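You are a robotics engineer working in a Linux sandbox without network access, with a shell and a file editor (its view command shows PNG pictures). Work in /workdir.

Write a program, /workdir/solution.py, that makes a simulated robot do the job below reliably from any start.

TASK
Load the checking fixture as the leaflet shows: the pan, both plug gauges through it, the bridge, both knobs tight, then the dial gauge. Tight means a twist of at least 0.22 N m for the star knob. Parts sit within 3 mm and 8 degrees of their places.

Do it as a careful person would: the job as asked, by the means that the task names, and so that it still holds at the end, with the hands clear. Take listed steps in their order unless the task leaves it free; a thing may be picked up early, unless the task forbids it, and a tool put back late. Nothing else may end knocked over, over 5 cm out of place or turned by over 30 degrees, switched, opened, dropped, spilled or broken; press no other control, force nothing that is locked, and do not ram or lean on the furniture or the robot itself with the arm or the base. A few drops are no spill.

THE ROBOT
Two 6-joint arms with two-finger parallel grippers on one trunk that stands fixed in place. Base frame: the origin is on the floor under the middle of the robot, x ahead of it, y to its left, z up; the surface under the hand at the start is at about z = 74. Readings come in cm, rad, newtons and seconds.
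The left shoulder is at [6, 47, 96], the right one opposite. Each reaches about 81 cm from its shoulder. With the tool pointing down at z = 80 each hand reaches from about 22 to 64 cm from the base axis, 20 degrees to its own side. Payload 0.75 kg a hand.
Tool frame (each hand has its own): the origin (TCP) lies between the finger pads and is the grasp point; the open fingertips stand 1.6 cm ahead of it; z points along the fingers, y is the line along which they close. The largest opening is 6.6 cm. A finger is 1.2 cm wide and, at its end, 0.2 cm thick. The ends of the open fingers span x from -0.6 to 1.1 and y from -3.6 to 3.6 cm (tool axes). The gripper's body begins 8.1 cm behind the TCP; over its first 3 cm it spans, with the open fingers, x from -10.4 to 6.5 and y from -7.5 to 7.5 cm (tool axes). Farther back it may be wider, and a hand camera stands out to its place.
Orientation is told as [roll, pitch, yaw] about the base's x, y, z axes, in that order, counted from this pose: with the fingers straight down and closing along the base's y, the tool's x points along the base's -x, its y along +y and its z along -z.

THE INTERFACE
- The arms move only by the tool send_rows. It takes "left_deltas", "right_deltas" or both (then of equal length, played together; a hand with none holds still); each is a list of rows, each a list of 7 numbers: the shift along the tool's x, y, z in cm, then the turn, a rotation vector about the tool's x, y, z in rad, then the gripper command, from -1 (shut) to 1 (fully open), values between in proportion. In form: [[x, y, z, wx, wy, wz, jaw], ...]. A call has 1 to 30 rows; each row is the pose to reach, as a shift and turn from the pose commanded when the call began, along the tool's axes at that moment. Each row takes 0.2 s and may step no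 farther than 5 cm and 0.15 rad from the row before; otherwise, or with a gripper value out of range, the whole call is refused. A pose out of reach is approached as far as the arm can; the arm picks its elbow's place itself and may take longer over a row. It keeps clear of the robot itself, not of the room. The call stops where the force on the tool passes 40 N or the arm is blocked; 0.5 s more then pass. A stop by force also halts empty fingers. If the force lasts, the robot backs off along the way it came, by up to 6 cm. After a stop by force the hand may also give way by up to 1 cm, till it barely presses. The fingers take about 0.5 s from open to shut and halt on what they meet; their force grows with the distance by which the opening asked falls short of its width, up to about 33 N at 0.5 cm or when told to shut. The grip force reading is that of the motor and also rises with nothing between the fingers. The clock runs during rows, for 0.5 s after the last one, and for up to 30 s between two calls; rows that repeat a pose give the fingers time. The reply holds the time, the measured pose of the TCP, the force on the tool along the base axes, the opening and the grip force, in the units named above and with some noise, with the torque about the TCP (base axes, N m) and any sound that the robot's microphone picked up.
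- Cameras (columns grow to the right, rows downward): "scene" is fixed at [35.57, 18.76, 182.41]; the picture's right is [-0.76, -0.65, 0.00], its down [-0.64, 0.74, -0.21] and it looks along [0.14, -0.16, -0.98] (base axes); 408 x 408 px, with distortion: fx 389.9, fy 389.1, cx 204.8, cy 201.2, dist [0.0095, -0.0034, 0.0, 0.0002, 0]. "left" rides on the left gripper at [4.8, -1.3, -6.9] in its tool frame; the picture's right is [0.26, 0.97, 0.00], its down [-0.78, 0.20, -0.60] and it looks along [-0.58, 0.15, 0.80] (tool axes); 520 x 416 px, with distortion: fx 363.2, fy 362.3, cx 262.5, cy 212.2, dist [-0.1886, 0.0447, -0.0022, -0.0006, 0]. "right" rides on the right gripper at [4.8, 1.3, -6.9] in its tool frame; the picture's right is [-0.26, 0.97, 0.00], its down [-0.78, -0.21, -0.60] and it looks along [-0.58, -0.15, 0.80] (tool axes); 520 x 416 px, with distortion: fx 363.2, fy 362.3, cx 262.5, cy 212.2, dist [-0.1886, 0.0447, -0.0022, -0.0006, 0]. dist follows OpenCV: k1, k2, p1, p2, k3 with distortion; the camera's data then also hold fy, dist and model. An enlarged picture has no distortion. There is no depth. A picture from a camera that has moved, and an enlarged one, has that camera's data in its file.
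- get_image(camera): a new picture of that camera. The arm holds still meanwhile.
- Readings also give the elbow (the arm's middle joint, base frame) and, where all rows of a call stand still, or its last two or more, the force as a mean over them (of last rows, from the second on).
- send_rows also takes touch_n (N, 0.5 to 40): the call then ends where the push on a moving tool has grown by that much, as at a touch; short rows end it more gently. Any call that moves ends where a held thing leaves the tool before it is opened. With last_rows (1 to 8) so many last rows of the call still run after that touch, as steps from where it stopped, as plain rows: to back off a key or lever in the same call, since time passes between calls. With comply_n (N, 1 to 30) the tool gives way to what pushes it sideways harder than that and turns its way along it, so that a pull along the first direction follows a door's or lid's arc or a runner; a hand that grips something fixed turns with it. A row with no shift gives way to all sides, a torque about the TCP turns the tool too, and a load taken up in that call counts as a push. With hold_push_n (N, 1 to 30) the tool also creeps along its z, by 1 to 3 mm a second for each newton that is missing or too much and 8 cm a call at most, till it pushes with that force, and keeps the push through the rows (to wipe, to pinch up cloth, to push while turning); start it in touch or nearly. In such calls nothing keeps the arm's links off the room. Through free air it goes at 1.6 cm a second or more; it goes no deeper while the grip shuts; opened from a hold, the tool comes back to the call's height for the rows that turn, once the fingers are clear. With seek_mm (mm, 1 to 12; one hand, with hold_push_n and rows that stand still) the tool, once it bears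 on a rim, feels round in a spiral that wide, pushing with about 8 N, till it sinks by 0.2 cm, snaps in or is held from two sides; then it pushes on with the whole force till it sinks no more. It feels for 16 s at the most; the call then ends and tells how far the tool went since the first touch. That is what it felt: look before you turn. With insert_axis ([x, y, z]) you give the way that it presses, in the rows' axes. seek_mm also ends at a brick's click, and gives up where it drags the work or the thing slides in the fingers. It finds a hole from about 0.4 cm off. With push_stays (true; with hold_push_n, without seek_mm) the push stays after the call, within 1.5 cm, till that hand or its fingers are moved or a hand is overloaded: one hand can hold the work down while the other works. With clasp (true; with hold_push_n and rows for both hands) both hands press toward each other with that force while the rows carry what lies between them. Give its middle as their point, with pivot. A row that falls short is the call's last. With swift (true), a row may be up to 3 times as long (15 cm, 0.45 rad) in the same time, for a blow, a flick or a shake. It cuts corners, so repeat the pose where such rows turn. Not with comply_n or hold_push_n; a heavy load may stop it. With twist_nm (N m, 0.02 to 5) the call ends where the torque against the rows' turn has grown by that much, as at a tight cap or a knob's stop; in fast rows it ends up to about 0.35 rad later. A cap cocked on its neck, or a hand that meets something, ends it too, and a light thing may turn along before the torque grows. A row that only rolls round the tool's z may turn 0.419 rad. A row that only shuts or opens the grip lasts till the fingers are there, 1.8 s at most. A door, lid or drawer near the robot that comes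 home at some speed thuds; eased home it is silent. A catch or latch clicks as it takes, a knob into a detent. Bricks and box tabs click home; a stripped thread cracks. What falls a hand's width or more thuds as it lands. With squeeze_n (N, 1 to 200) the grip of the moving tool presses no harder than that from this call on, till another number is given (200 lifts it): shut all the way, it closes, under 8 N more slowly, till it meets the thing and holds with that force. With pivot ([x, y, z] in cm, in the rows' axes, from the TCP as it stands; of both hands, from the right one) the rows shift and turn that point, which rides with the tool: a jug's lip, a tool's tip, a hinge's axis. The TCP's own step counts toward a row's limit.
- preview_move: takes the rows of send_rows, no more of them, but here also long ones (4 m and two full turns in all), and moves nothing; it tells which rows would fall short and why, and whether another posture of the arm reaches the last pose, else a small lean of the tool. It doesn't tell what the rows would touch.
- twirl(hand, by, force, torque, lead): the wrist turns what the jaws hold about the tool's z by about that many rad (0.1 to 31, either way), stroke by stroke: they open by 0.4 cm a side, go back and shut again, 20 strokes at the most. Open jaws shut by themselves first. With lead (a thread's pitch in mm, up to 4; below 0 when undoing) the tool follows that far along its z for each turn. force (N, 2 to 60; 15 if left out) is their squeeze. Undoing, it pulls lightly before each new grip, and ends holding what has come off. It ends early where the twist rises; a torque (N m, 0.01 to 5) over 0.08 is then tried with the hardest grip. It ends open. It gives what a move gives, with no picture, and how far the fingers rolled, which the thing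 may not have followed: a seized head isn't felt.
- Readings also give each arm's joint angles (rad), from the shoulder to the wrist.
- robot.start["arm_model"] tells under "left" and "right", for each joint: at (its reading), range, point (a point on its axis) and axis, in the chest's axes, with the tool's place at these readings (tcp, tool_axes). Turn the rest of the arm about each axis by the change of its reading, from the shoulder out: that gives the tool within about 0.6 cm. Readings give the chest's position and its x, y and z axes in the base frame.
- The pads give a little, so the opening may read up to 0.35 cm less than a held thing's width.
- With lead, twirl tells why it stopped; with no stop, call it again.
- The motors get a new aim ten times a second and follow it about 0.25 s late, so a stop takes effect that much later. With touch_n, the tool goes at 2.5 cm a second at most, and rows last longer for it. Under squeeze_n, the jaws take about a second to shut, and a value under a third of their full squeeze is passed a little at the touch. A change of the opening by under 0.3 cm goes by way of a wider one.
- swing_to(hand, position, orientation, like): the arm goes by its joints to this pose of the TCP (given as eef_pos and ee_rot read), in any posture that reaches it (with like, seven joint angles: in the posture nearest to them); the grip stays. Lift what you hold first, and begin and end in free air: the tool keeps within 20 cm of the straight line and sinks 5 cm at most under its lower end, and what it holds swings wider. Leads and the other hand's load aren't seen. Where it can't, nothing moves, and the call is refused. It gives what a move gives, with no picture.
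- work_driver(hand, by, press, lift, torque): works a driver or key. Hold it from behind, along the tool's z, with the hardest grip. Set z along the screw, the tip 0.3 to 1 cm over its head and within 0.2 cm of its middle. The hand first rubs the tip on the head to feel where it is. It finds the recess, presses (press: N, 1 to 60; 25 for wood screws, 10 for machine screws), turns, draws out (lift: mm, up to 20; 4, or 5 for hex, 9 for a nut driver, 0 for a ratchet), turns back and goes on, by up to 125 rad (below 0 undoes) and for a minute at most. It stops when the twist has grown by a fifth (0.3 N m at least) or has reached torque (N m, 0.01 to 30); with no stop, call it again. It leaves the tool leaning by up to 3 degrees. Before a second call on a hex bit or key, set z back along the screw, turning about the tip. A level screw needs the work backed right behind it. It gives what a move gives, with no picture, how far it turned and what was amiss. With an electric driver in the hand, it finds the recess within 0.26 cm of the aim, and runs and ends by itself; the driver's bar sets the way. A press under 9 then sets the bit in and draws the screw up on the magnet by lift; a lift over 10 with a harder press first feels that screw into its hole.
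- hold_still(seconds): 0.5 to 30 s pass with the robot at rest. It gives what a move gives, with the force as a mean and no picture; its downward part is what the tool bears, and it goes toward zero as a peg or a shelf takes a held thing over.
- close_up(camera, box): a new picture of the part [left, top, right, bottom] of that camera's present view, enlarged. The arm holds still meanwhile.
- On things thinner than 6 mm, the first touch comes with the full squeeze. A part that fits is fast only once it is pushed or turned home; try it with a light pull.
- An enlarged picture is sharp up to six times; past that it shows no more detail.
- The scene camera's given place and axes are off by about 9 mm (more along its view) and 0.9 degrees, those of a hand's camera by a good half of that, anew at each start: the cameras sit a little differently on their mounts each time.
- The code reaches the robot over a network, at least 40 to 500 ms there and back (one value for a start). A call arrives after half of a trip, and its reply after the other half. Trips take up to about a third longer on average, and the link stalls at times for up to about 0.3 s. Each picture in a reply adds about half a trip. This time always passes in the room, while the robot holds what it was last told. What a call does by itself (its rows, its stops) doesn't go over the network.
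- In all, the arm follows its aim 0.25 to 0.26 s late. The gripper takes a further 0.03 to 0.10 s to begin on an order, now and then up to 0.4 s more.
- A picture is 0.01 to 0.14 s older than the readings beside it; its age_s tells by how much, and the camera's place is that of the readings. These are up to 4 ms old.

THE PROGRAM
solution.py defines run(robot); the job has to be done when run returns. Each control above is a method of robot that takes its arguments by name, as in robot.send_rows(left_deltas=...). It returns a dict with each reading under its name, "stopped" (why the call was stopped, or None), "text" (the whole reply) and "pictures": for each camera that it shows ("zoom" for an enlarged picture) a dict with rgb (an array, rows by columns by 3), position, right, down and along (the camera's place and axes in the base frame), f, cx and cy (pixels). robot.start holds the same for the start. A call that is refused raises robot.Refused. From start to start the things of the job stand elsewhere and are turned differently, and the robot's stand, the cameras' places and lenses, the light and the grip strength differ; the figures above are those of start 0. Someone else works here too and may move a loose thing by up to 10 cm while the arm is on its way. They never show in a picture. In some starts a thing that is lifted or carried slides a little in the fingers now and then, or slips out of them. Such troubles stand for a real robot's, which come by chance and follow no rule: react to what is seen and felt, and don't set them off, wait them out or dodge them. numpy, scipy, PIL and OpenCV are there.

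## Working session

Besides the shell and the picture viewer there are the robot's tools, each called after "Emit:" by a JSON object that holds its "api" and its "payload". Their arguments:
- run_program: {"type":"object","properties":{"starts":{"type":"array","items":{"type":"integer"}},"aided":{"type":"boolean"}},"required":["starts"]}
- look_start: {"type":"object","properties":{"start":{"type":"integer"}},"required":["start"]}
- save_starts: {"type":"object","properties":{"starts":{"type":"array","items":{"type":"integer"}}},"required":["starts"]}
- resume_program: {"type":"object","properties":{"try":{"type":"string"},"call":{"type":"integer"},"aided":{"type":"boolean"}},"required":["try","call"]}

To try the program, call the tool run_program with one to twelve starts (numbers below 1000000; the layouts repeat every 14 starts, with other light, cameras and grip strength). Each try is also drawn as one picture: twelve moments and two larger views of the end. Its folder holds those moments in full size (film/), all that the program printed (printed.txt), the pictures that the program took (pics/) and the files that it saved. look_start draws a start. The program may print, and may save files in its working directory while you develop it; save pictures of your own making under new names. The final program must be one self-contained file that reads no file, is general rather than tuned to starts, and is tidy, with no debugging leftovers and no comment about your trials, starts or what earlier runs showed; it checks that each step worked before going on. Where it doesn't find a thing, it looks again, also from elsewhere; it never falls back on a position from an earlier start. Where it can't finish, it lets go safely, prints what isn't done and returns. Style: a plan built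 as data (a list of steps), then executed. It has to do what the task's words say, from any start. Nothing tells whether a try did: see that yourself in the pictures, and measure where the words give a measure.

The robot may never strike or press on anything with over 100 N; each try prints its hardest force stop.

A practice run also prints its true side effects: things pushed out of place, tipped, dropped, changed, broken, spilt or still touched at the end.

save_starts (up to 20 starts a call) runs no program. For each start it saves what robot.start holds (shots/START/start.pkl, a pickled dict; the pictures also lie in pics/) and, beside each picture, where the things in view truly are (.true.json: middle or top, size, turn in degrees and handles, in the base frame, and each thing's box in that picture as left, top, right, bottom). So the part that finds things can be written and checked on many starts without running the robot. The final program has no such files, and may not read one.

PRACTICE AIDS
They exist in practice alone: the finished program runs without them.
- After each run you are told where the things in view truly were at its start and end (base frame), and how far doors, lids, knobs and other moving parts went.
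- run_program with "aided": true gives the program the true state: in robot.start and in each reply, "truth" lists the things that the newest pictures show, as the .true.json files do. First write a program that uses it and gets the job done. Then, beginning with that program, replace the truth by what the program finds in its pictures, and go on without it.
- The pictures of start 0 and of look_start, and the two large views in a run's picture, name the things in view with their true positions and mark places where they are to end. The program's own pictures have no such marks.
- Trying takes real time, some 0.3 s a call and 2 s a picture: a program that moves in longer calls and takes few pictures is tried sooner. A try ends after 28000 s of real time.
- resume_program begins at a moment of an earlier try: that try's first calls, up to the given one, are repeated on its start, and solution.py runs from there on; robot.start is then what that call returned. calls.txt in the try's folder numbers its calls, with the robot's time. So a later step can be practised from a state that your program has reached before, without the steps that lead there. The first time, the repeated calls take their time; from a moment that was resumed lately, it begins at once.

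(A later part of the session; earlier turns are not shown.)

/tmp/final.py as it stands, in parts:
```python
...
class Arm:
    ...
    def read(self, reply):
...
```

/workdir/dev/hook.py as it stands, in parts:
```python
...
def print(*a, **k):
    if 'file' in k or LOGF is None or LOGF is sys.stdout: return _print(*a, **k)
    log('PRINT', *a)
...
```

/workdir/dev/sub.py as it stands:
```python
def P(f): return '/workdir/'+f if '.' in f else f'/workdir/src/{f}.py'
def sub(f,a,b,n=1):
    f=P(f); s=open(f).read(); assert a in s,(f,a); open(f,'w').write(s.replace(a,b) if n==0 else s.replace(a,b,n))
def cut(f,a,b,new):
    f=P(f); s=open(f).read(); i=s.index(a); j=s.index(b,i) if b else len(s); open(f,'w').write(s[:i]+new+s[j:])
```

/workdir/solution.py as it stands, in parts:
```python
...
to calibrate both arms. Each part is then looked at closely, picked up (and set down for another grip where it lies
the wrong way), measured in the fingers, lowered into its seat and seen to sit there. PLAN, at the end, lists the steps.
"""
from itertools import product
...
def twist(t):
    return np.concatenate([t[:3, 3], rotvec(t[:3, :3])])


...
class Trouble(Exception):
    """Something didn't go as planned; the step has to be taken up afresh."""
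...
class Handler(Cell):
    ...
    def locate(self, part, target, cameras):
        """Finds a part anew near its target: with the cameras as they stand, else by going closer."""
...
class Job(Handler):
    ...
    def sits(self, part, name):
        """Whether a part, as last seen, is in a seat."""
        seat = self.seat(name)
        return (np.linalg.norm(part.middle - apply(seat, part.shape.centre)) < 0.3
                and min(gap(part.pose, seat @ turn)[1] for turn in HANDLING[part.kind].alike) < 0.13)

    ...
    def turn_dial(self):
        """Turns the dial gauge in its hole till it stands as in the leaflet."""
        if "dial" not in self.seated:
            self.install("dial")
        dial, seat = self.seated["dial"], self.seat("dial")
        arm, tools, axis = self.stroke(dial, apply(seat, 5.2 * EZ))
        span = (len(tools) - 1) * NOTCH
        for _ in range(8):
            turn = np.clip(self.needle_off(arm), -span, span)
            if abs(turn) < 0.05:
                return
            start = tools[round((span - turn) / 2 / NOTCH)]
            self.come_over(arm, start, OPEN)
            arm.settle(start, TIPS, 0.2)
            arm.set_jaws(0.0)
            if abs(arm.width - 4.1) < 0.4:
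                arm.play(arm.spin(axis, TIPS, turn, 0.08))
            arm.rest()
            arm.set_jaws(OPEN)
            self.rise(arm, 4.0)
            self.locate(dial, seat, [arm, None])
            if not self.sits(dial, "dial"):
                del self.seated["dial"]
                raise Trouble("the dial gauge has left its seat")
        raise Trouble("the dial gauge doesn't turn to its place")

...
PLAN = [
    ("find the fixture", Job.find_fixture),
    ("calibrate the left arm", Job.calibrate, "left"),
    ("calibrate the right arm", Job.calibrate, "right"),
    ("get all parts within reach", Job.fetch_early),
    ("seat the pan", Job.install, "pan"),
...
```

```bash
cd /workdir && cat src/b_solids.py && sed -n 72,400p src/d_vision.py && cat src/e_find.py
```

```text
# ---------------------------------------------------------------- solid models
MATERIALS = ["table", "steel", "rim", "white", "black", "finger", "hole", "any",
             "blue", "green", "yellow", "orange", "wood", "brass"]
MAT = {name: i for i, name in enumerate(MATERIALS)}


def lathe(material, profile, at=(0, 0)):
    """Cones along z through the (radius, z) points of a profile."""
    return [(material, np.array([*at, z0, z1, r0, r1], float))
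            for (r0, z0), (r1, z1) in zip(profile, profile[1:]) if z1 > z0]


def slab(material, profile, at=(0, 0)):
    """Rectangular pieces along z through the (half x, half y, z) points of a profile."""
    return [(material, np.array([[at[0] + i * x, at[1] + j * y, z] for x, y, z in pair
                                 for i in (-1, 1) for j in (-1, 1)], float))
            for pair in zip(profile, profile[1:])]


def disc(material, radius, z, at=(0, 0), layer=1):
    return lathe(material, [(radius, z), (radius, z + 0.003 * layer)], at)


def patch(material, half, z, at=(0, 0), layer=1):
    return slab(material, [(half, half, z), (half, half, z + 0.003 * layer)], at)


class Shape:
    """A union of convex pieces (cones and polyhedra) with points along their edges."""

    def __init__(self, pieces, step=0.25):
        self.step = step
        cones = [(m, p) for m, p in pieces if p.ndim == 1]
        hulls = [(m, p) for m, p in pieces if p.ndim == 2]
        self.cones = np.array([p for _, p in cones]).reshape(-1, 6)
        self.material = np.array([MAT[m] for m, _ in cones + hulls])
        planes, edges = [], {}
        for x, y, z0, z1, r0, r1 in self.cones:
            for r, z in ((r0, z0), (r1, z1))[int(z1 - z0 < 0.02):]:
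                a = np.linspace(0, 2 * np.pi, max(10, int(2 * np.pi * r / step)), endpoint=False)
                out = np.column_stack([np.cos(a), np.sin(a), 0 * a])
                edges[x, y, z, r] = ([x, y, z] + r * out, np.cross(EZ, out))
        for _, corners in hulls:
            faces = np.unique(ConvexHull(corners).equations.round(5), axis=0)
            planes.append(faces)
            on = np.abs(corners @ faces[:, :3].T + faces[:, 3]) < 1e-3
            if np.ptp(corners[:, 2]) < 0.02:
                on[corners[:, 2] < corners[:, 2].max()] = False
            for i, j in zip(*np.nonzero(np.triu(on.astype(int) @ on.T >= 2, 1))):
                a, b = corners[i], corners[j]
                length = np.linalg.norm(b - a)
                n = int(round(min(length / step, 8 + length / step / 3)))
                if n:
                    s = (np.arange(n)[:, None] + 0.5) / n
                    edges[tuple((a + b).round(3))] = (a + s * (b - a), np.tile((b - a) / length, (n, 1)))
        most = max([len(p) for p in planes], default=1)
        self.planes = np.array([np.vstack([p, p[[0] * (most - len(p))]]) for p in planes]).reshape(-1, most, 4)
        self.points = np.vstack([p for p, _ in edges.values()])
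        self.tangents = np.vstack([t for _, t in edges.values()])
        self.centre, self.half = (self.points.min(0) + self.points.max(0)) / 2, np.ptp(self.points, axis=0) / 2
        self.radius = np.linalg.norm(self.points - self.centre, axis=1).max() + step
        counts = np.round((self.cones[:, 3] - self.cones[:, 2]) / step).astype(int)
        self.flanks = np.repeat(self.cones, counts, axis=0)
        self.along = np.concatenate([(np.arange(n) + 0.5) / n for n in counts] + [[]])

    def outline(self, eye):
        """Edge points and their tangents, with the cones' flanks as seen from the eye."""
        x, y, z0, z1, r0, r1 = self.flanks.T
        slope = (r1 - r0) / (z1 - z0)
        c = (r0 + slope * (eye[2] - z0)) / (np.hypot(eye[0] - x, eye[1] - y) + 1e-9)
        ok = np.abs(c) < 1
        r, z = r0 + (r1 - r0) * self.along, z0 + (z1 - z0) * self.along
        points, tangents = [self.points], [self.tangents]
        for side in (-1, 1):
            a = np.arctan2(eye[1] - y, eye[0] - x) + side * np.arccos(np.clip(c, -1, 1))
            points.append(np.column_stack([x + r * np.cos(a), y + r * np.sin(a), z])[ok])
            tangents.append(np.column_stack([slope * np.cos(a), slope * np.sin(a), 1 + 0 * a])[ok])
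        return np.vstack(points), np.vstack(tangents)

    def cast(self, eye, rays):
        """Distance to the first hit of each ray (inf for none) and the material there."""
        hits = []
        with np.errstate(all="ignore"):
            if len(self.cones):
                x, y, z0, z1, r0, r1 = self.cones.T
                dx, dy, dz = (rays[:, i, None] + 1e-12 for i in range(3))
                ta, tb = (z0 - eye[2]) / dz, (z1 - eye[2]) / dz
                ta, tb = np.minimum(ta, tb), np.maximum(ta, tb)
                slope = (r1 - r0) / (z1 - z0)
                ox, oy, r, dr = eye[0] - x, eye[1] - y, r0 + slope * (eye[2] - z0), slope * dz
                a, b, c = dx * dx + dy * dy - dr * dr, ox * dx + oy * dy - r * dr, ox * ox + oy * oy - r * r
                t = (-b - np.sqrt(b * b - a * c)) / a
                t = np.where((t >= ta) & (t <= tb), t, np.inf)
                hits.append(np.where((a * ta + 2 * b) * ta + c <= 0, ta, t))
            if len(self.planes):
                rate = self.planes[..., :3] @ rays.T + 1e-12
                t = -(self.planes[..., :3] @ eye + self.planes[..., 3])[..., None] / rate
                enter, leave = np.where(rate < 0, t, -np.inf).max(1), np.where(rate > 0, t, np.inf).min(1)
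                hits.append(np.where(enter <= leave, enter, np.inf).T)
        hits = np.hstack(hits)
        hits[hits <= 0] = np.inf
        return hits.min(1), self.material[hits.argmin(1)]

    def distance(self, pts):
        """About how far points lie outside the shape (negative inside)."""
        out = np.full(len(pts), np.inf)
        if len(self.cones):
            x, y, z0, z1, r0, r1 = self.cones.T
            z = pts[:, 2:]
            side = np.hypot(pts[:, :1] - x, pts[:, 1:2] - y) - r0 - (r1 - r0) * np.clip((z - z0) / (z1 - z0), 0, 1)
            end = np.maximum(z0 - z, z - z1)
            out = np.where((side > 0) & (end > 0), np.hypot(side, end), np.maximum(side, end)).min(1)
        if len(self.planes):
            out = np.minimum(out, (self.planes[..., :3] @ pts.T + self.planes[..., 3:]).max(1).min(0))
        return out


class Body:
    """A frame, perhaps with a shape, placed in the room or on another body."""

    def __init__(self, shape=None, local=None, parent=None):
        self.shape, self.parent = shape, parent
        self.local = np.eye(4) if local is None else local

    @property
    def pose(self):
        return self.local if self.parent is None else self.parent.pose @ self.local

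    @property
    def middle(self):
        return apply(self.pose, self.shape.centre)

    @property
    def lowest(self):
        t = self.pose
        return (self.shape.points @ t[2, :3]).min() + t[2, 3]

    def lineage(self):
        return [self] + ([] if self.parent is None else self.parent.lineage())

    def attach(self, parent):
        t = self.pose
        self.parent, self.local = parent, t if parent is None else inv(parent.pose) @ t


def cast(bodies, eye, rays):
    """Distance, material and index of the body that each ray meets first (-1: none)."""
    depth = np.full(len(rays), np.inf)
    material, which = np.zeros(len(rays), int), np.full(len(rays), -1)
    for k, body in enumerate(bodies):
        t = body.pose
        local_eye, local_rays = (eye - t[:3, 3]) @ t[:3, :3], rays @ t[:3, :3]
        to = body.shape.centre - local_eye
        near = np.nonzero(to @ to - (local_rays @ to) ** 2 < body.shape.radius ** 2)[0]
        if len(near):
            d, m = body.shape.cast(local_eye, local_rays[near])
            first = d < depth[near]
            depth[near[first]], material[near[first]], which[near[first]] = d[first], m[first], k
    return depth, material, which


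def room_between(movers, obstacles, most=3.0):
    """The least distance between two sets of bodies, or most if it is more."""
    placed = [(b.shape, b.pose, b.middle) for b in obstacles]
    for mover in movers:
        t, middle = mover.pose, mover.middle
        for shape, other, other_middle in placed:
            if np.linalg.norm(middle - other_middle) - mover.shape.radius - shape.radius > most:
                continue
            relative = inv(other) @ t
            for solid, probe, into in ((shape, mover.shape, relative), (mover.shape, shape, inv(relative))):
                pts = apply(into, probe.points)
                pts = pts[(np.abs(pts - solid.centre) - solid.half).max(1) < max(most, 0)]
                if len(pts):
                    most = min(most, solid.distance(pts).min())
    return most
    def border(self, a, b, mat_a, mat_b):
        """How well (0 to 1) pixels a and b look like two sides of a border between these materials."""
        def index(uv):
            uv = np.rint(uv).astype(np.int32)
            return np.clip(uv[..., 1], 0, self.size[1] - 1) * self.size[0] + np.clip(uv[..., 0], 0, self.size[0] - 1)
        a, b = index(a), index(b)
        light, chroma, like = self.light.ravel(), self.chroma.view(np.complex64).ravel(), self.like.ravel()
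        mat_a, mat_b = mat_a[:, None], mat_b[:, None]
        lighter = light[a] - light[b]
        contrast = lighter ** 2 + np.abs(chroma[a] - chroma[b]) ** 2
        score = contrast / (contrast + 0.03)
        order = np.sign(DARKNESS[mat_b] - DARKNESS[mat_a]).astype(np.float32)
        score *= np.clip(1 + 6 * order * lighter, 0.1, 1)
        for own, other, mat, beside in ((a, b, mat_a, mat_b), (b, a, mat_b, mat_a)):
            score *= 0.15 + 0.85 * like[mat * light.size + own]
            exclusive = (mat >= MAT["blue"]) & (beside != MAT["hole"]) & (beside != MAT["any"])
            exclusive &= (mat != MAT["wood"]) | (beside != MAT["steel"])
            score *= 1 - np.float32(0.6) * exclusive * like[mat * light.size + other]
        return score


class Edges:
    """The borders between materials that a body should show in a view."""

    def __init__(self, view, body, scene, side=2.0):
        t, eye = body.pose, view.eye
        local, tangents = body.shape.outline(apply(inv(t), eye))
        pts = apply(t, local)
        uv = view.project(pts)
        keep = view.inside(uv, 3)
        local, pts, uv = local[keep], pts[keep], uv[keep]
        along = unit(view.project(pts + 0.01 * tangents[keep] @ t[:3, :3].T) - uv)
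        normal = along[:, ::-1] * [1, -1]
        bodies = [body] + [b for b in scene + view.arms if b is not body]
        rays = view.rays(np.vstack([uv, uv - side * normal, uv + side * normal,
                                    uv - 0.1 * normal, uv + 0.1 * normal]))
        depth, material, _ = (x.reshape(5, -1) for x in cast(bodies, eye, rays))
        keep = (depth[0] > np.linalg.norm(pts - eye, axis=1) - 0.04) & (material[1] != material[2])
        keep &= ((material[3:] == material[1:3]) | (material[3:] == MAT["rim"])).all(0)
        keep &= (DARKNESS[material[1]] != 1) | (DARKNESS[material[2]] != 1)
        keep = np.nonzero(keep)[0]
        cells = np.floor(uv[keep] / max(1.0, 0.8 * body.shape.step * view.scale(body.middle))) @ [1, 4096]
        keep = keep[np.sort(np.unique(cells, return_index=True)[1])]
        self.view, self.body, self.side = view, body, side
        self.local, self.uv, self.normal = local[keep], uv[keep], normal[keep]
        self.mat_a, self.mat_b = material[1, keep], material[2, keep]

    def scores(self, shifts, pick=slice(None)):
        """Border scores of the points, moved by shifts (pixels)."""
        uv, d = self.uv[pick, None] + shifts, self.side * self.normal[pick, None]
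        return self.view.border(uv - d, uv + d, self.mat_a[pick], self.mat_b[pick])

    def search(self, reach):
        """Finds the likeliest three borders along each point's normal."""
        s = np.arange(-reach - 2, reach + 3)
        shifts = s[None, :, None] * self.normal[:, None]
        along = (self.normal[:, ::-1] * [1, -1])[:, None]
        colour = sum(cv2.remap(self.view.smooth, (self.uv[:, None] + shifts + k * along).astype(np.float32), None,
                               cv2.INTER_LINEAR, borderMode=cv2.BORDER_REPLICATE) for k in (-1.5, 0, 1.5))
        slope = np.linalg.norm(colour[:, 2:] - colour[:, :-2], axis=2)
        before, here, after = slope[:, :-2], slope[:, 1:-1], slope[:, 2:]
        score = self.scores(shifts[:, 2:-2]) * ((here >= before) & (here > after))
        place = s[2:-2] + np.clip(0.5 * (after - before) / (2 * here - before - after + 1e-6), -0.5, 0.5)
        best = np.argsort(-score, axis=1)[:, :3]
        self.score, self.place = np.take_along_axis(score, best, 1), np.take_along_axis(place, best, 1)

    def match(self, spread):
        """Offset (pixels) to the best border near each point as things now stand, and its weight."""
        pts = apply(self.body.pose, self.local)
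        off = self.place - ((self.view.project(pts) - self.uv) * self.normal).sum(1)[:, None]
        self.noise = np.hypot(0.5, 0.012 * self.view.f / np.linalg.norm(pts - self.view.eye, axis=1))
        weight = self.score / (1 + (off / np.maximum(spread, 2.5 * self.noise)[:, None]) ** 2) ** 2
        best = weight.argmax(1)[:, None]
        return pts, np.take_along_axis(off, best, 1)[:, 0], np.take_along_axis(weight, best, 1)[:, 0]


def agreement(views, body, scene):
    """Share of a body's expected borders that the views show, in the direction where they show least."""
    shown, expected = np.zeros((2, 2)), 4 * np.eye(2)
    for view in views:
        edges = Edges(view, body, scene)
        if len(edges.uv):
            edges.search(4)
            shown += edges.normal.T @ (edges.normal * edges.match(2.0)[2][:, None])
            expected += edges.normal.T @ edges.normal
    return float(np.linalg.eigvals(np.linalg.solve(expected, shown)).real.min())


def slide(view, bodies, scene, reach, most=250):
    """The shift in the picture (up to reach pixels) that suits the bodies' borders best, and its score."""
    shifts = np.mgrid[-reach:reach + 1, -reach:reach + 1].reshape(2, -1).T
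    sets = [Edges(view, body, scene, 1.3) for body in bodies]
    count = sum(len(e.uv) for e in sets)
    if count < 6:
        return np.zeros(2), 0.0
    score = np.vstack([e.scores(shifts[None], slice(None, None, 1 + count // most)) for e in sets]).mean(0)
    return shifts[score.argmax()].astype(float), float(score.max())


def fit(pairs, scene, free, reaches=(10, 5, 3)):
    """Moves the free bodies until the (view, body) pairs agree with the pictures.

    free maps a body to how far it may be off: three shifts and three turns along its own axes.
    Returns what the pictures alone tell about those numbers (an information matrix)."""
    slot = {body: 6 * i for i, body in enumerate(free)}
    origin = {body: body.local.copy() for body in free}
    stiffness = 1 / np.concatenate([np.asarray(s, float) for s in free.values()]) ** 2
    told = np.zeros((len(stiffness),) * 2)
    for reach in reaches:
        sets = [e for e in (Edges(view, body, scene) for view, body in pairs) if len(e.uv)]
        for edges in sets:
            edges.search(reach)
        for spread in reach * np.array([1.0, 0.7, 0.5, 0.35, 0.3]):
            told, pull = np.zeros_like(told), np.zeros(len(told))
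            for edges in sets:
                pts, off, weight = edges.match(spread)
                cam = edges.view.camera.pose
                p = apply(inv(cam), pts)
                g = np.column_stack([edges.normal, -(edges.normal * p[:, :2]).sum(1) / p[:, 2]])
                g = (g * edges.view.f / p[:, 2:]) @ cam[:3, :3].T
                jac = np.zeros((len(pts), len(told)))
                for sign, line in ((1, edges.body.lineage()), (-1, edges.view.camera.lineage())):
                    for body in line:
                        if body in slot:
                            t = body.pose
                            rows = np.hstack([g @ t[:3, :3], np.cross(pts - t[:3, 3], g) @ t[:3, :3]])
                            jac[:, slot[body]:slot[body] + 6] += sign * rows
                weight = weight ** 1.5 / (2 * edges.noise) ** 2
                told += jac.T @ (jac * weight[:, None])
                pull += jac.T @ (off * weight)
            moved = np.concatenate([twist(inv(origin[body]) @ body.local) for body in free])
            step = np.linalg.solve(told + np.diag(stiffness), pull - stiffness * moved)
            for body, i in slot.items():
                body.local = body.local @ pose(rot(step[i + 3:i + 6]), step[i:i + 3])
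    return told


# ---------------------------------------------------------------- finding things
SEEN, SURE = 0.3, 0.52      # agreement that counts as a sighting, and as one past doubt
LIKELY = (SEEN + SURE) / 2
# the ways that a flat part may lean where it is propped on something
LEANS = [np.eye(4)] + [pose(rot(turn * side)) for turn in (0.25 * EX, 0.45 * EY) for side in SIDES]


class Thing(Body):
    def __init__(self, kind, local=None):
        super().__init__(kind.shape, local)
        self.kind = kind


def best_of(scored):
    return max(scored, key=lambda entry: entry[0])


def overlaps(body, others, depth):
    """Whether a body reaches deeper than that into others, or through a thin wall of theirs."""
    spokes = apply(body.pose, body.shape.points[::3]) - body.middle
    through = cast(others, body.middle, unit(spokes))[0] < np.linalg.norm(spokes, axis=1) - 3 * depth
    return through.mean() > 0.05 or room_between([body], others, 0.0) < -depth


def sink(body, eye, supports, floor):
    """Moves a body along the line of sight to its lowest place above a floor that is clear of the supports."""
    way = unit(body.middle - eye)
    body.local = shifted(body.local, way * (floor - body.lowest) / way[2])
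    for _ in range(45):
        if not overlaps(body, supports, 0.1):
            break
        body.local = shifted(body.local, way * 0.2 / way[2])


def judge(thing, views, scene):
    """How well a thing agrees with views, once it is put right if it was mixed up end for end or hole for hole."""
    fitted = thing.local
    found = [(agreement(views, thing, scene), fitted)]
    for mixup in thing.kind.mixups:
        thing.local = fitted @ mixup
        found.append((agreement(views, thing, scene) - 0.02, thing.local))
    score, thing.local = best_of(found)
    return score


def refine(thing, views, scene, levels=(1, 2.2, 7), level_ground=False, doubt=1.0, ranging=False):
    """Fits a thing to views from coarse to fine and tells how well it then agrees with them.

    One view alone leaves its distance as it is, unless ranging has that told by its size.
    Less doubt holds it nearer to where it was thought to be."""
    cameras = {v.camera: v.camera.local for v in views if len(views) > 1}
    for level in levels:
        middle = thing.middle
        if level_ground:
            handle, slack = Body(None, pose(p=middle)), (3, 3, 1e-3, 1e-4, 1e-4, 0.2)
        else:
            handle = Body(None, pose(frame(middle - views[0].eye, EX + 0.3 * EY), middle))
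            slack = (1, 1, 1 if len(views) > 1 or ranging else 0.05, 0.3, 0.3, 0.3)
        thing.attach(handle)
        slack = np.multiply(slack, doubt)
        free = {handle: slack} | dict.fromkeys(cameras, (0.03, 0.03, 0.03, 0.001, 0.001, 0.001))
        fit([(v.at_grain(thing.kind.grain * level, middle), thing) for v in views], scene,
            free if level == levels[-1] else {handle: slack}, (5, 3))
        thing.attach(None)
    score = judge(thing, views, scene)
    for camera, local in cameras.items():
        camera.local = local
    return score


def search(kind, views, scene, uv, anchor, propped=False):
    """The score and the likeliest pose of a thing whose anchor point shows near a pixel of the first view.

    A flat thing is taken to lie on the table, unless it is to be propped on others."""
    view, thing, on_table = views[0], Thing(kind), kind.flat and not propped
    coarse, ray = view.at_grain(kind.grain, view.on_level(uv, TABLE)), view.rays([uv])
    supports = [b for b in scene if b.kind.flat and b.kind is not LEAFLET and not on_table]
    ground = max(TABLE, view.eye[2] + ray[0, 2] * cast(supports, view.eye, ray)[0][0]) + propped
    tried = []
    for attitude in [turn @ lean for turn in kind.tries for lean in LEANS] if propped else kind.tries:
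        thing.local = attitude
        arm = apply(attitude, anchor)
        spot = view.on_level(uv, ground + arm[2] - thing.lowest)
        thing.local = shifted(attitude, spot - arm)
        shift, score = slide(coarse, [thing], [], int(np.ceil(kind.leeway * coarse.scale(spot))), 120)
        tried.append((score, shifted(attitude, coarse.on_level(coarse.project(spot) + shift, spot[2]) - arm)))
    fitted, floors = [], [TABLE] + [ground - 1] * int(ground > TABLE + 5)
    for (_, thing.local), floor in product(sorted(tried, key=lambda t: -t[0])[:12], floors):
        sink(thing, view.eye, supports, floor)
        score = refine(thing, views, scene, level_ground=on_table, ranging=propped)
        if len(views) == 1 and not (propped and thing.lowest > TABLE):
            sink(thing, view.eye, supports, floor)
            score = agreement(views, thing, scene)
        fitted.append((score, thing.local))
        if len(fitted) >= 4 * len(floors) and not 0.15 < best_of(fitted)[0] < SURE:
            break
    return best_of(fitted)


def is_new(thing, view, scene):
    """Whether a sighting is of a thing of its own, and not of a known one or of a piece of one that looks like it."""
    rays = unit(apply(thing.pose, 0.8 * thing.shape.points + 0.2 * thing.shape.centre) - view.eye)
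    own, behind = cast([thing], view.eye, rays)[1], cast(scene, view.eye, rays)[1]
    alike = (own == behind) & (own != MAT["steel"]) & (own != MAT["table"])
    return alike.mean() < 0.35 and room_between([thing], [b for b in scene if b.kind is not LEAFLET], 0.0) > -0.6


def register(view, place, leeway):
    """Fits a view's camera, and within a leeway the fixture's place.

    Returns their agreement, the fixture and the camera's pose."""
    camera, given, found = view.camera, view.camera.local, []
    coarse = view.at_grain(FIXTURE.grain, place[:3, 3])
    (u, v), _ = slide(coarse, [Thing(FIXTURE, place)], [], 8)
    for levels in ((1, 2, 4, 20), (2, 4, 20), (4, 20)):
        fixture, camera.local = Thing(FIXTURE, place), given @ pose(rot(np.array([v, -u, 0]) / coarse.f))
        free = {camera: (1, 1, 2, 0.016, 0.016, 0.016), fixture: (leeway, leeway, 1e-3, 1e-4, 1e-4, leeway / 15)}
        for level in levels:
            fit([(view.at_grain(FIXTURE.grain * level, fixture.middle), fixture)], [], free, (4, 3, 3))
        found.append((judge(fixture, [view], []), fixture, camera.pose))
    camera.local = given
    return best_of(found)


def cue_map(view, cue):
    """How much each pixel looks like a cue: a paint, print on paper, or anything odd on a plain ground."""
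    if cue in PAINT:
        return view.like[MAT[cue]]
    edges = np.hypot(cv2.Sobel(view.light, -1, 1, 0), cv2.Sobel(view.light, -1, 0, 1)) / 4
    edges = np.clip(edges - 2 * np.median(edges), 0, 0.3) / 0.3
    width = int(5 * view.scale(view.on_level(view.size / 2, TABLE))) | 1
    ground = cv2.morphologyEx(cv2.GaussianBlur(view.light, (0, 0), 2), cv2.MORPH_CLOSE, np.ones((width, width)))
    if cue == "print":
        return edges * step_up(ground, np.median(view.light) + 0.2, 0.1) * (np.abs(view.chroma).max(2) < 0.25)
    return (edges + np.clip(ground - view.light - 0.15, 0, 0.6) / 0.6) / 2


def unexplained(view, scene, cue):
    """Where a view may show a loose thing: over the table, and not where known bodies account for the cue."""
    small, scene = view.at_grain(3.0, view.on_level(view.size / 2, TABLE)), scene + view.arms
    uv = small.pixels()
    rays = small.rays(uv)
    _, material, which = (x.reshape(uv.shape[:2]) for x in cast(scene, small.eye, rays.reshape(-1, 3)))
    ground = np.array([getattr(b, "kind", None) in (FIXTURE, RACK, PAN, BRIDGE) for b in scene] + [True])
    blocked = ~ground[which] | ndimage.maximum_filter(which >= len(scene) - len(view.arms), 9)
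    if cue in PAINT:
        blocked |= material == MAT[cue]
    else:
        key = material + 20 * which
        blocked |= (DARKNESS[material] > 0) | (ndimage.maximum_filter(key, 2) != ndimage.minimum_filter(key, 2))
    blocked = ndimage.maximum_filter(blocked, 3)
    x, y, _ = np.moveaxis(small.on_level(uv, TABLE), -1, 0)
    middle = next((b.pose[1, 3] for b in scene if getattr(b, "kind", None) is FIXTURE), 0.0)
    blocked |= (rays[..., 2] > -0.2) | (np.abs(y - middle) > BENCH_HALF - 4)
    blocked |= (x < 15) | (x > (140 if cue == "print" else 85))
    return cv2.resize(np.float32(~blocked), tuple(int(n) for n in view.size))


def clues(view, scene, cue, size, most):
    """The pixels where a cue is strongest, best first."""
    radius = size * view.scale(view.on_level(view.size / 2, TABLE))
    by = max(1, int(radius / 3))
    strength = np.float32(cue_map(view, cue) * unexplained(view, scene, cue))
    strength = cv2.GaussianBlur(cv2.blur(strength, (by, by))[by // 2::by, by // 2::by], (0, 0), radius / by,
                                borderType=cv2.BORDER_CONSTANT)
    v, u = np.nonzero((strength == ndimage.maximum_filter(strength, 7)) & (strength > 0.03))
    order = np.argsort(-strength[v, u])[:most]
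    return np.column_stack([u, v])[order] * by + by // 2
```

```bash
cd /workdir && cat src/*.py > /tmp/final.py && awk 'length>120{print FILENAME": "FNR": "length}' src/*.py; python3 -m pyflakes /tmp/final.py 2>&1 | head; python3 - <<'EOF'
import ast,re
s=open('/tmp/final.py').read(); t=ast.parse(s)
names=set()
for n in ast.walk(t):
    if isinstance(n,(ast.FunctionDef,ast.ClassDef)): names.add(n.name)
for n in t.body:
    if isinstance(n,ast.Assign):
        for x in ast.walk(n.targets[0]):
            if isinstance(x,ast.Name): names.add(x.id)
print([n for n in sorted(names) if len(re.findall(r'\b'+n+r'\b',s))<2])
print(len(s), s.count('\n'))
EOF
grep -n -i -E "truth|debug|trial|layout|open\(|start [0-9]|pickle|TODO" /tmp/final.py
```

```text
python3.13: No module named pyflakes
[]
120856 2330
```

```bash
cd /workdir && cat > /tmp/e.py <<'EOF'
from sub import *
sub('j_job','''            self.locate(dial, seat, [arm, None])
            if not self.sits(dial, "dial"):
                del self.seated["dial"]
                raise Trouble("the dial gauge has left its seat")
''','''            self.locate(self.seated.pop("dial"), seat, [arm, None])
            if not self.sits(dial, "dial"):
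                raise Trouble("the dial gauge has left its seat")
            self.seated["dial"] = dial
''')
sub('a_base','''the wrong way), measured in the fingers, lowered into its seat and seen to sit there. PLAN, at the end, lists the steps.
''','''the wrong way), measured in the fingers, lowered into its seat and seen to sit there. The knobs are turned stroke by
stroke till they hold against the twist. PLAN, at the end, lists the steps.
''')
EOF
PYTHONPATH=dev python3 /tmp/e.py && cat src/*.py > solution.py && OMP_NUM_THREADS=1 python3 -c "import solution" && awk 'length>120' solution.py | wc -l && rm -rf src_v1 && cp -r src src_v1 && md5sum solution.py
```

```text
0
629a9004cb21fee8522b15107aa3f6f1  solution.py
```

Emit:
{"api": "run_program", "payload": {"starts": [420,421,422,423,424,425,426,427,428,429,430,431]}}

```text
start 420: the program ran to its end; ended at 1647 s after 967 calls; force stops 0; side effects: none; picture: runs/040_start420/film.png
truly, at the start (base frame, cm): cover pan middle [38.1, 19.7, 75.4], turned 51.0 degrees; round plug gauge middle [38.4, -17.1, 76.2], turned -150.0 degrees; square plug gauge middle [71.6, -21.3, 76.2], turned -119.0 degrees; clamp bridge middle [62.3, 34.4, 74.6], turned 80.0 degrees; dial gauge middle [59.0, -28.3, 77.7], turned 121.0 degrees; star knob middle [48.2, -31.8, 75.0], turned -22.0 degrees; star knob middle [48.8, -17.2, 75.0], turned -9.0 degrees
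truly, at the end (base frame, cm): cover pan middle [57.0, 4.0, 78.6], turned -90.0 degrees; round plug gauge middle [54.2, 8.5, 78.4], turned -82.0 degrees; square plug gauge middle [59.8, -0.5, 78.4], turned -92.0 degrees; clamp bridge middle [57.0, 4.1, 80.6], turned 90.0 degrees; dial gauge middle [57.0, 4.1, 80.4], turned -90.0 degrees; star knob middle [57.0, 14.6, 82.2], turned 125.0 degrees; star knob middle [57.0, -6.6, 82.2], turned -59.0 degrees
The fixture is loaded.

start 421: the program ran to its end; ended at 1398 s after 836 calls; force stops 0; side effects: none; picture: runs/040_start421/film.png
truly, at the start (base frame, cm): cover pan middle [45.4, 20.8, 75.4], turned -18.0 degrees; round plug gauge middle [40.7, 4.5, 76.2], turned -67.0 degrees; square plug gauge middle [55.7, -16.0, 76.2], turned 92.0 degrees; clamp bridge middle [55.2, 34.4, 74.6], turned -162.0 degrees; dial gauge middle [43.9, -18.1, 75.3], turned -105.0 degrees; star knob middle [43.1, -29.1, 75.0], turned 146.0 degrees; star knob middle [52.5, -27.4, 76.6], turned -158.0 degrees
truly, at the end (base frame, cm): cover pan middle [52.0, -1.0, 78.6], turned -90.0 degrees; round plug gauge middle [49.2, 3.5, 78.4], turned 24.0 degrees; square plug gauge middle [54.8, -5.5, 78.4], turned 0.0 degrees; clamp bridge middle [52.1, -1.1, 80.6], turned 90.0 degrees; dial gauge middle [52.1, -1.0, 80.4], turned -90.0 degrees; star knob middle [52.0, -11.6, 82.2], turned 159.0 degrees; star knob middle [52.0, 9.6, 82.2], turned -47.0 degrees
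Trying again: the star knob has moved
Trying again: the left arm was stopped on its way
The fixture is loaded.

start 422: the program ran to its end; ended at 1825 s after 982 calls; force stops 0; side effects: none; picture: runs/040_start422/film.png
truly, at the start (base frame, cm): cover pan middle [36.1, 15.0, 75.4], turned 77.0 degrees; round plug gauge middle [43.2, -28.3, 76.2], turned -104.0 degrees; square plug gauge middle [38.9, -34.8, 76.2], turned -29.0 degrees; clamp bridge middle [61.0, 29.8, 74.6], turned 7.0 degrees; dial gauge middle [56.0, -24.8, 76.1], turned -41.0 degrees; star knob middle [51.2, -33.7, 76.6], turned 4.0 degrees; star knob middle [61.4, -41.7, 75.6], turned 94.0 degrees
truly, at the end (base frame, cm): cover pan middle [52.0, -6.0, 78.6], turned -90.0 degrees; round plug gauge middle [49.2, -1.5, 78.4], turned 43.0 degrees; square plug gauge middle [54.8, -10.5, 78.4], turned -180.0 degrees; clamp bridge middle [52.0, -5.9, 80.6], turned 90.0 degrees; dial gauge middle [52.1, -6.0, 80.4], turned -87.0 degrees; star knob middle [52.0, 4.6, 82.2], turned -105.0 degrees; star knob middle [52.0, -16.6, 82.2], turned 145.0 degrees
Trying again: the left arm was stopped on its way
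Trying again: the bridge has moved
The fixture is loaded.

start 423: the program ran to its end; ended at 1595 s after 958 calls; force stops 0; side effects: none; picture: runs/040_start423/film.png
truly, at the start (base frame, cm): cover pan middle [37.3, 26.8, 75.4], turned 137.0 degrees; round plug gauge middle [63.1, -28.0, 76.2], turned 139.0 degrees; square plug gauge middle [34.5, -34.6, 76.2], turned -139.0 degrees; clamp bridge middle [45.7, 13.8, 74.6], turned -177.0 degrees; dial gauge middle [45.3, -20.9, 76.3], turned -162.0 degrees; star knob middle [63.0, -43.5, 75.0], turned 54.0 degrees; star knob middle [50.4, -35.4, 76.6], turned 90.0 degrees
truly, at the end (base frame, cm): cover pan middle [52.0, -6.0, 78.6], turned -90.0 degrees; round plug gauge middle [49.2, -1.5, 78.4], turned 119.0 degrees; square plug gauge middle [54.8, -10.5, 78.4], turned 90.0 degrees; clamp bridge middle [52.0, -6.0, 80.6], turned 90.0 degrees; dial gauge middle [52.0, -6.0, 80.4], turned -90.0 degrees; star knob middle [52.0, -16.6, 82.2], turned 26.0 degrees; star knob middle [52.0, 4.6, 82.2], turned 18.0 degrees
Trying again: the right arm was stopped on its way
Trying again: the right arm was stopped on its way
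The fixture is loaded.

start 424: the program ran to its end; ended at 1535 s after 834 calls; force stops 0; side effects: none; picture: runs/040_start424/film.png
truly, at the start (base frame, cm): cover pan middle [44.0, 24.3, 75.4], turned 67.0 degrees; round plug gauge middle [36.4, 3.1, 76.2], turned -119.0 degrees; square plug gauge middle [44.7, -30.1, 76.2], turned -124.0 degrees; clamp bridge middle [57.9, 28.8, 74.6], turned -84.0 degrees; dial gauge middle [42.1, -14.8, 75.3], turned -35.0 degrees; star knob middle [61.7, -0.4, 75.2], turned -82.0 degrees; star knob middle [62.0, -33.0, 75.0], turned -145.0 degrees
truly, at the end (base frame, cm): cover pan middle [52.0, -1.0, 78.6], turned -90.0 degrees; round plug gauge middle [49.2, 3.5, 78.4], turned 151.0 degrees; square plug gauge middle [54.8, -5.5, 78.4], turned -90.0 degrees; clamp bridge middle [52.0, -1.1, 80.6], turned -90.0 degrees; dial gauge middle [52.1, -1.1, 80.4], turned -92.0 degrees; star knob middle [52.0, 9.6, 82.2], turned -26.0 degrees; star knob middle [52.0, -11.6, 82.2], turned 162.0 degrees
Trying again: the pan has moved
The fixture is loaded.

start 425: the program ran to its end; ended at 1983 s after 1102 calls; force stops 0; side effects: none; picture: runs/040_start425/film.png
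truly, at the start (base frame, cm): cover pan middle [47.9, 23.6, 75.4], turned 60.0 degrees; round plug gauge middle [62.6, -32.8, 74.9], turned 95.0 degrees; square plug gauge middle [67.2, -25.0, 76.2], turned -20.0 degrees; clamp bridge middle [64.6, 9.3, 74.6], turned 84.0 degrees; dial gauge middle [39.5, -23.7, 75.3], turned 134.0 degrees; star knob middle [53.1, -34.0, 76.6], turned 133.0 degrees; star knob middle [47.2, -45.4, 75.2], turned -7.0 degrees
truly, at the end (base frame, cm): cover pan middle [52.0, -6.0, 78.6], turned -90.0 degrees; round plug gauge middle [49.2, -1.5, 78.4], turned 71.0 degrees; square plug gauge middle [54.8, -10.5, 78.4], turned 0.0 degrees; clamp bridge middle [52.0, -6.0, 80.6], turned -90.0 degrees; dial gauge middle [52.0, -6.0, 80.4], turned -90.0 degrees; star knob middle [52.0, -16.6, 82.2], turned 83.0 degrees; star knob middle [52.0, 4.6, 82.2], turned 116.0 degrees
Trying again: the bridge was hemmed in
Trying again: the bridge was hemmed in
The fixture is loaded.

start 426: the program ran to its end; ended at 1381 s after 853 calls; force stops 0; side effects: none; picture: runs/040_start426/film.png
truly, at the start (base frame, cm): cover pan middle [44.1, 24.8, 75.4], turned 85.0 degrees; round plug gauge middle [34.1, -26.4, 76.2], turned -8.0 degrees; square plug gauge middle [38.0, -13.9, 76.2], turned -46.0 degrees; clamp bridge middle [59.3, 33.7, 74.6], turned -105.0 degrees; dial gauge middle [59.4, -27.3, 76.1], turned 75.0 degrees; star knob middle [66.4, -32.3, 75.0], turned -87.0 degrees; star knob middle [68.2, -20.0, 75.0], turned -88.0 degrees
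truly, at the end (base frame, cm): cover pan middle [52.0, -1.0, 78.6], turned -90.0 degrees; round plug gauge middle [49.2, 3.5, 78.4], turned -128.0 degrees; square plug gauge middle [54.8, -5.5, 78.4], turned 0.0 degrees; clamp bridge middle [52.0, -1.0, 80.6], turned 90.0 degrees; dial gauge middle [52.0, -1.0, 80.4], turned -89.0 degrees; star knob middle [52.0, 9.6, 82.2], turned 132.0 degrees; star knob middle [52.0, -11.6, 82.2], turned -126.0 degrees
The fixture is loaded.

start 427: the program ran to its end; ended at 1736 s after 866 calls; force stops 0; side effects: none; picture: runs/040_start427/film.png
truly, at the start (base frame, cm): 
truly, at the end (base frame, cm): cover pan middle [52.0, -1.0, 78.6], turned -90.0 degrees; round plug gauge middle [49.2, 3.5, 78.4], turned -178.0 degrees; square plug gauge middle [54.8, -5.5, 78.4], turned 90.0 degrees; clamp bridge middle [52.1, -1.1, 80.6], turned -90.0 degrees; dial gauge middle [52.1, -1.1, 80.4], turned -89.0 degrees; star knob middle [52.0, 9.6, 82.2], turned 169.0 degrees; star knob middle [52.0, -11.6, 82.2], turned 120.0 degrees
Trying again: the bridge was hemmed in
Trying again: the bridge was hemmed in
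The fixture is loaded.

start 428: the program ran to its end; ended at 1781 s after 944 calls; force stops 0; side effects: none; picture: runs/040_start428/film.png
truly, at the start (base frame, cm): cover pan middle [44.3, 31.7, 75.4], turned 100.0 degrees; round plug gauge middle [47.3, -16.2, 76.2], turned -116.0 degrees; square plug gauge middle [64.2, -30.0, 76.2], turned 85.0 degrees; clamp bridge middle [63.7, 38.2, 74.6], turned -39.0 degrees; dial gauge middle [37.6, -31.2, 75.3], turned -171.0 degrees; star knob middle [62.3, -21.9, 75.0], turned -42.0 degrees; star knob middle [51.3, -32.1, 76.6], turned -155.0 degrees
truly, at the end (base frame, cm): cover pan middle [52.0, -1.0, 78.6], turned -90.0 degrees; round plug gauge middle [49.2, 3.5, 78.4], turned -85.0 degrees; square plug gauge middle [54.8, -5.5, 78.4], turned -90.0 degrees; clamp bridge middle [52.0, -1.0, 80.6], turned -90.0 degrees; dial gauge middle [52.0, -1.0, 80.4], turned -91.0 degrees; star knob middle [52.0, -11.6, 82.2], turned -114.0 degrees; star knob middle [52.0, 9.6, 82.2], turned -19.0 degrees
Trying again: the pan has moved
Trying again: the left arm was stopped on its way
Trying again: the left arm was stopped on its way
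Trying again: the left arm was stopped on its way
The fixture is loaded.

start 429: the program ran to its end; ended at 1259 s after 796 calls; force stops 0; side effects: none; picture: runs/040_start429/film.png
truly, at the start (base frame, cm): cover pan middle [42.8, 24.5, 75.4], turned 73.0 degrees; round plug gauge middle [35.7, 2.1, 76.2], turned -125.0 degrees; square plug gauge middle [65.8, -29.8, 76.2], turned 75.0 degrees; clamp bridge middle [61.9, 36.3, 74.6], turned -86.0 degrees; dial gauge middle [38.2, -6.9, 77.0], turned -109.0 degrees; star knob middle [64.5, 9.9, 75.0], turned -102.0 degrees; star knob middle [46.9, -40.4, 75.2], turned -73.0 degrees
truly, at the end (base frame, cm): cover pan middle [52.0, -0.9, 78.6], turned -90.0 degrees; round plug gauge middle [49.2, 3.5, 78.4], turned -77.0 degrees; square plug gauge middle [54.8, -5.5, 78.4], turned 90.0 degrees; clamp bridge middle [52.0, -1.0, 80.6], turned -90.0 degrees; dial gauge middle [52.0, -1.0, 80.4], turned -90.0 degrees; star knob middle [52.0, 9.6, 82.2], turned -47.0 degrees; star knob middle [52.0, -11.6, 82.2], turned -32.0 degrees
The fixture is loaded.

start 430: the program ran to its end; ended at 1178 s after 733 calls; force stops 0; side effects: none; picture: runs/040_start430/film.png
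truly, at the start (base frame, cm): cover pan middle [34.5, 30.0, 75.4], turned 57.0 degrees; round plug gauge middle [36.2, -27.9, 76.2], turned -164.0 degrees; square plug gauge middle [50.3, -18.4, 76.2], turned 149.0 degrees; clamp bridge middle [65.4, 28.5, 74.6], turned -35.0 degrees; dial gauge middle [64.8, -32.6, 75.3], turned -114.0 degrees; star knob middle [61.6, -18.7, 75.0], turned -6.0 degrees; star knob middle [39.7, -18.5, 75.0], turned 89.0 degrees
truly, at the end (base frame, cm): cover pan middle [52.0, -1.0, 78.6], turned -90.0 degrees; round plug gauge middle [49.2, 3.5, 78.4], turned -84.0 degrees; square plug gauge middle [54.8, -5.5, 78.4], turned 1.0 degrees; clamp bridge middle [52.0, -1.0, 80.6], turned -90.0 degrees; dial gauge middle [52.0, -1.0, 80.4], turned -91.0 degrees; star knob middle [52.0, -11.6, 82.2], turned -103.0 degrees; star knob middle [52.0, 9.6, 82.2], turned -146.0 degrees
The fixture is loaded.

start 431: the program ran to its end; ended at 1331 s after 742 calls; force stops 0; side effects: none; picture: runs/040_start431/film.png
truly, at the start (base frame, cm): cover pan middle [37.3, 15.4, 75.4], turned -4.0 degrees; round plug gauge middle [38.9, -21.0, 76.2], turned 65.0 degrees; square plug gauge middle [64.2, -23.7, 76.2], turned 2.0 degrees; clamp bridge middle [42.7, -3.5, 74.6], turned 9.0 degrees; dial gauge middle [45.7, -43.7, 76.1], turned -91.0 degrees; star knob middle [48.2, -53.6, 76.6], turned 90.0 degrees; star knob middle [41.2, -33.4, 75.0], turned -148.0 degrees
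truly, at the end (base frame, cm): cover pan middle [52.0, -21.0, 78.6], turned -90.0 degrees; round plug gauge middle [49.2, -16.5, 78.4], turned 25.0 degrees; square plug gauge middle [54.8, -25.5, 78.4], turned 1.0 degrees; clamp bridge middle [52.1, -20.9, 80.6], turned 90.0 degrees; dial gauge middle [52.1, -20.9, 80.4], turned -90.0 degrees; star knob middle [52.0, -10.4, 82.2], turned -117.0 degrees; star knob middle [52.0, -31.6, 82.2], turned 126.0 degrees
The fixture is loaded.
```

```bash
cd /workdir && ls runs/040_start428 && head -5 runs/040_start428/calls.txt && for d in runs/040_*; do echo "== $d"; grep -i -E "stop|left the|block|thud|sound" $d/calls.txt | grep -v -i "torque" | cut -c1-220 | head; done
```

```text
calls.txt
film
film.png
pics
printed.txt
solution.py
1 1.1 s swing_to
2 5.2 s send_rows
3 6.2 s swing_to
4 12.0 s send_rows
5 12.3 s close_up
== runs/040_start420
== runs/040_start421
== runs/040_start422
== runs/040_start423
== runs/040_start424
== runs/040_start425
== runs/040_start426
== runs/040_start427
== runs/040_start428
== runs/040_start429
== runs/040_start430
== runs/040_start431
```

View /workdir/runs/040_start428/film.png

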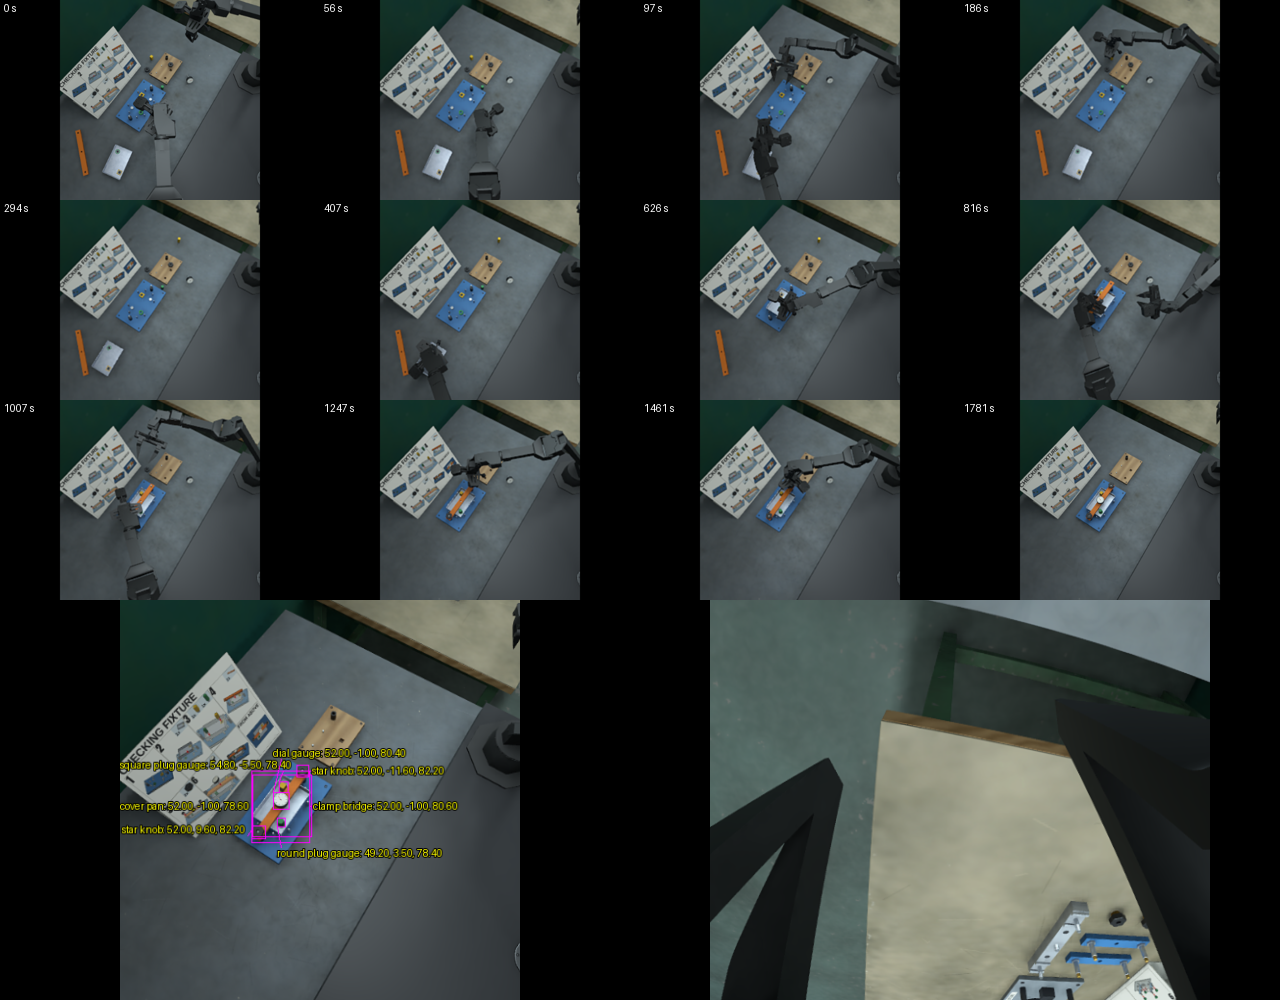

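```bash
cd /workdir && for s in 421 422 423 428; do echo == $s; awk '$4=="swing_to"{printf "%s@%s ",$1,$2}' runs/040_start$s/calls.txt; echo; done; ls runs/040_start428/pics | head -8; ls runs/040_start428/pics | wc -l; awk '$2>215 && $2<470' runs/040_start428/calls.txt | awk '{printf "%s:%s%s ", $1,$2, ($4=="close_up"?"P":($4=="swing_to"?"SW":""))}'
```

```text
== 421
1@1.0 3@6.1 405@679.1 638@1091.9 691@1176.7 
== 422
1@1.0 3@5.7 87@202.2 731@1435.3 791@1538.4 
== 423
1@1.0 3@5.7 125@250.3 245@425.9 704@1231.8 758@1313.0 777@1347.2 
== 428
1@1.1 3@6.2 161@346.7 195@407.4 227@467.6 753@1430.4 809@1526.8 
000_left.json
000_left.png
000_right.json
000_right.png
000_scene.json
000_scene.png
007_zoom.json
007_zoom.png
452
90:215.7 91:216.9 92:218.2 93:219.5 94:220.7 95:222.0 96:223.2 97:224.5 98:225.7 99:227.0 100:228.2 101:229.5 102:230.8 103:232.0 104:233.3 105:234.7 106:237.2 107:242.6 108:243.9 109:244.2P 110:247.9 111:249.2 112:249.5P 113:254.1 114:256.1 115:257.4 116:257.7P 117:258.3P 118:261.5 119:261.9P 120:262.5P 121:263.9P 122:266.1P 123:267.2P 124:268.4P 125:269.7P 126:272.2P 127:276.1P 128:278.6P 129:281.0P 130:289.1 131:293.6 132:293.9P 133:294.6P 134:300.2 135:301.5 136:301.8P 137:305.8 138:307.0 139:307.3P 140:312.2 141:314.0 142:315.3 143:315.6P 144:316.2P 145:319.1 146:321.4 147:322.6 148:323.9 149:326.6 150:327.9 151:328.2P 152:329.0P 153:331.0P 154:332.0P 155:333.0P 156:334.4P 157:337.3P 158:339.2P 159:341.3P 160:345.6 161:346.7SW 162:351.4 163:351.8P 164:352.4P 165:358.1 166:359.3 167:359.7P 168:363.6 169:364.8 170:365.2P 171:370.0 172:371.9 173:373.1 174:373.5P 175:374.1P 176:377.0 177:379.3 178:380.6 179:382.0 180:384.6 181:385.8 182:386.1P 183:386.7P 184:389.8 185:391.0 186:391.4P 187:392.1P 188:394.2P 189:395.2P 190:396.3P 191:397.5P 192:400.6P 193:402.5P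 194:404.6P 195:407.4SW 196:412.1 197:412.5P 198:413.1P 199:419.3 200:420.5 201:420.9P 202:424.6 203:425.8 204:426.2P 205:430.4 206:432.5 207:433.7 208:434.1P 209:437.0 210:439.2 211:440.5 212:442.0 213:444.9 214:446.2 215:446.6P 216:447.2P 217:448.3P 218:450.3P 219:451.4P 220:452.5P 221:453.6P 222:455.8P 223:458.8P 224:460.8P 225:462.8P 226:466.6 227:467.6SW 
```

```bash
cd /workdir && cat > /tmp/m.py <<'EOF'
import sys,glob,cv2,numpy as np,os
d=sys.argv[1]; want=[int(x) for x in sys.argv[2:]]
calls=[int(l.split()[0]) for l in open(d+'/calls.txt') if 'close_up' in l]
pics=sorted(glob.glob(d+'/pics/*_zoom.png'),key=lambda p:int(os.path.basename(p).split('_')[0]))
print(len(calls),len(pics))
m=dict(zip(calls,pics)); ims=[]
for c in want:
    im=cv2.imread(m[c]); im=(255*(im/255.)**.75).astype(np.uint8); im=cv2.resize(im,(390,312)); cv2.putText(im,str(c),(5,20),0,.6,(0,255,255),2); ims.append(im)
while len(ims)%4: ims.append(ims[0]*0)
cv2.imwrite('/tmp/m.png',np.vstack([np.hstack(ims[i:i+4]) for i in range(0,len(ims),4)]))
EOF
python3 /tmp/m.py runs/040_start428 132 139 143 144 151 163 174 182 183 186 197 208
```

```text
223 223
```

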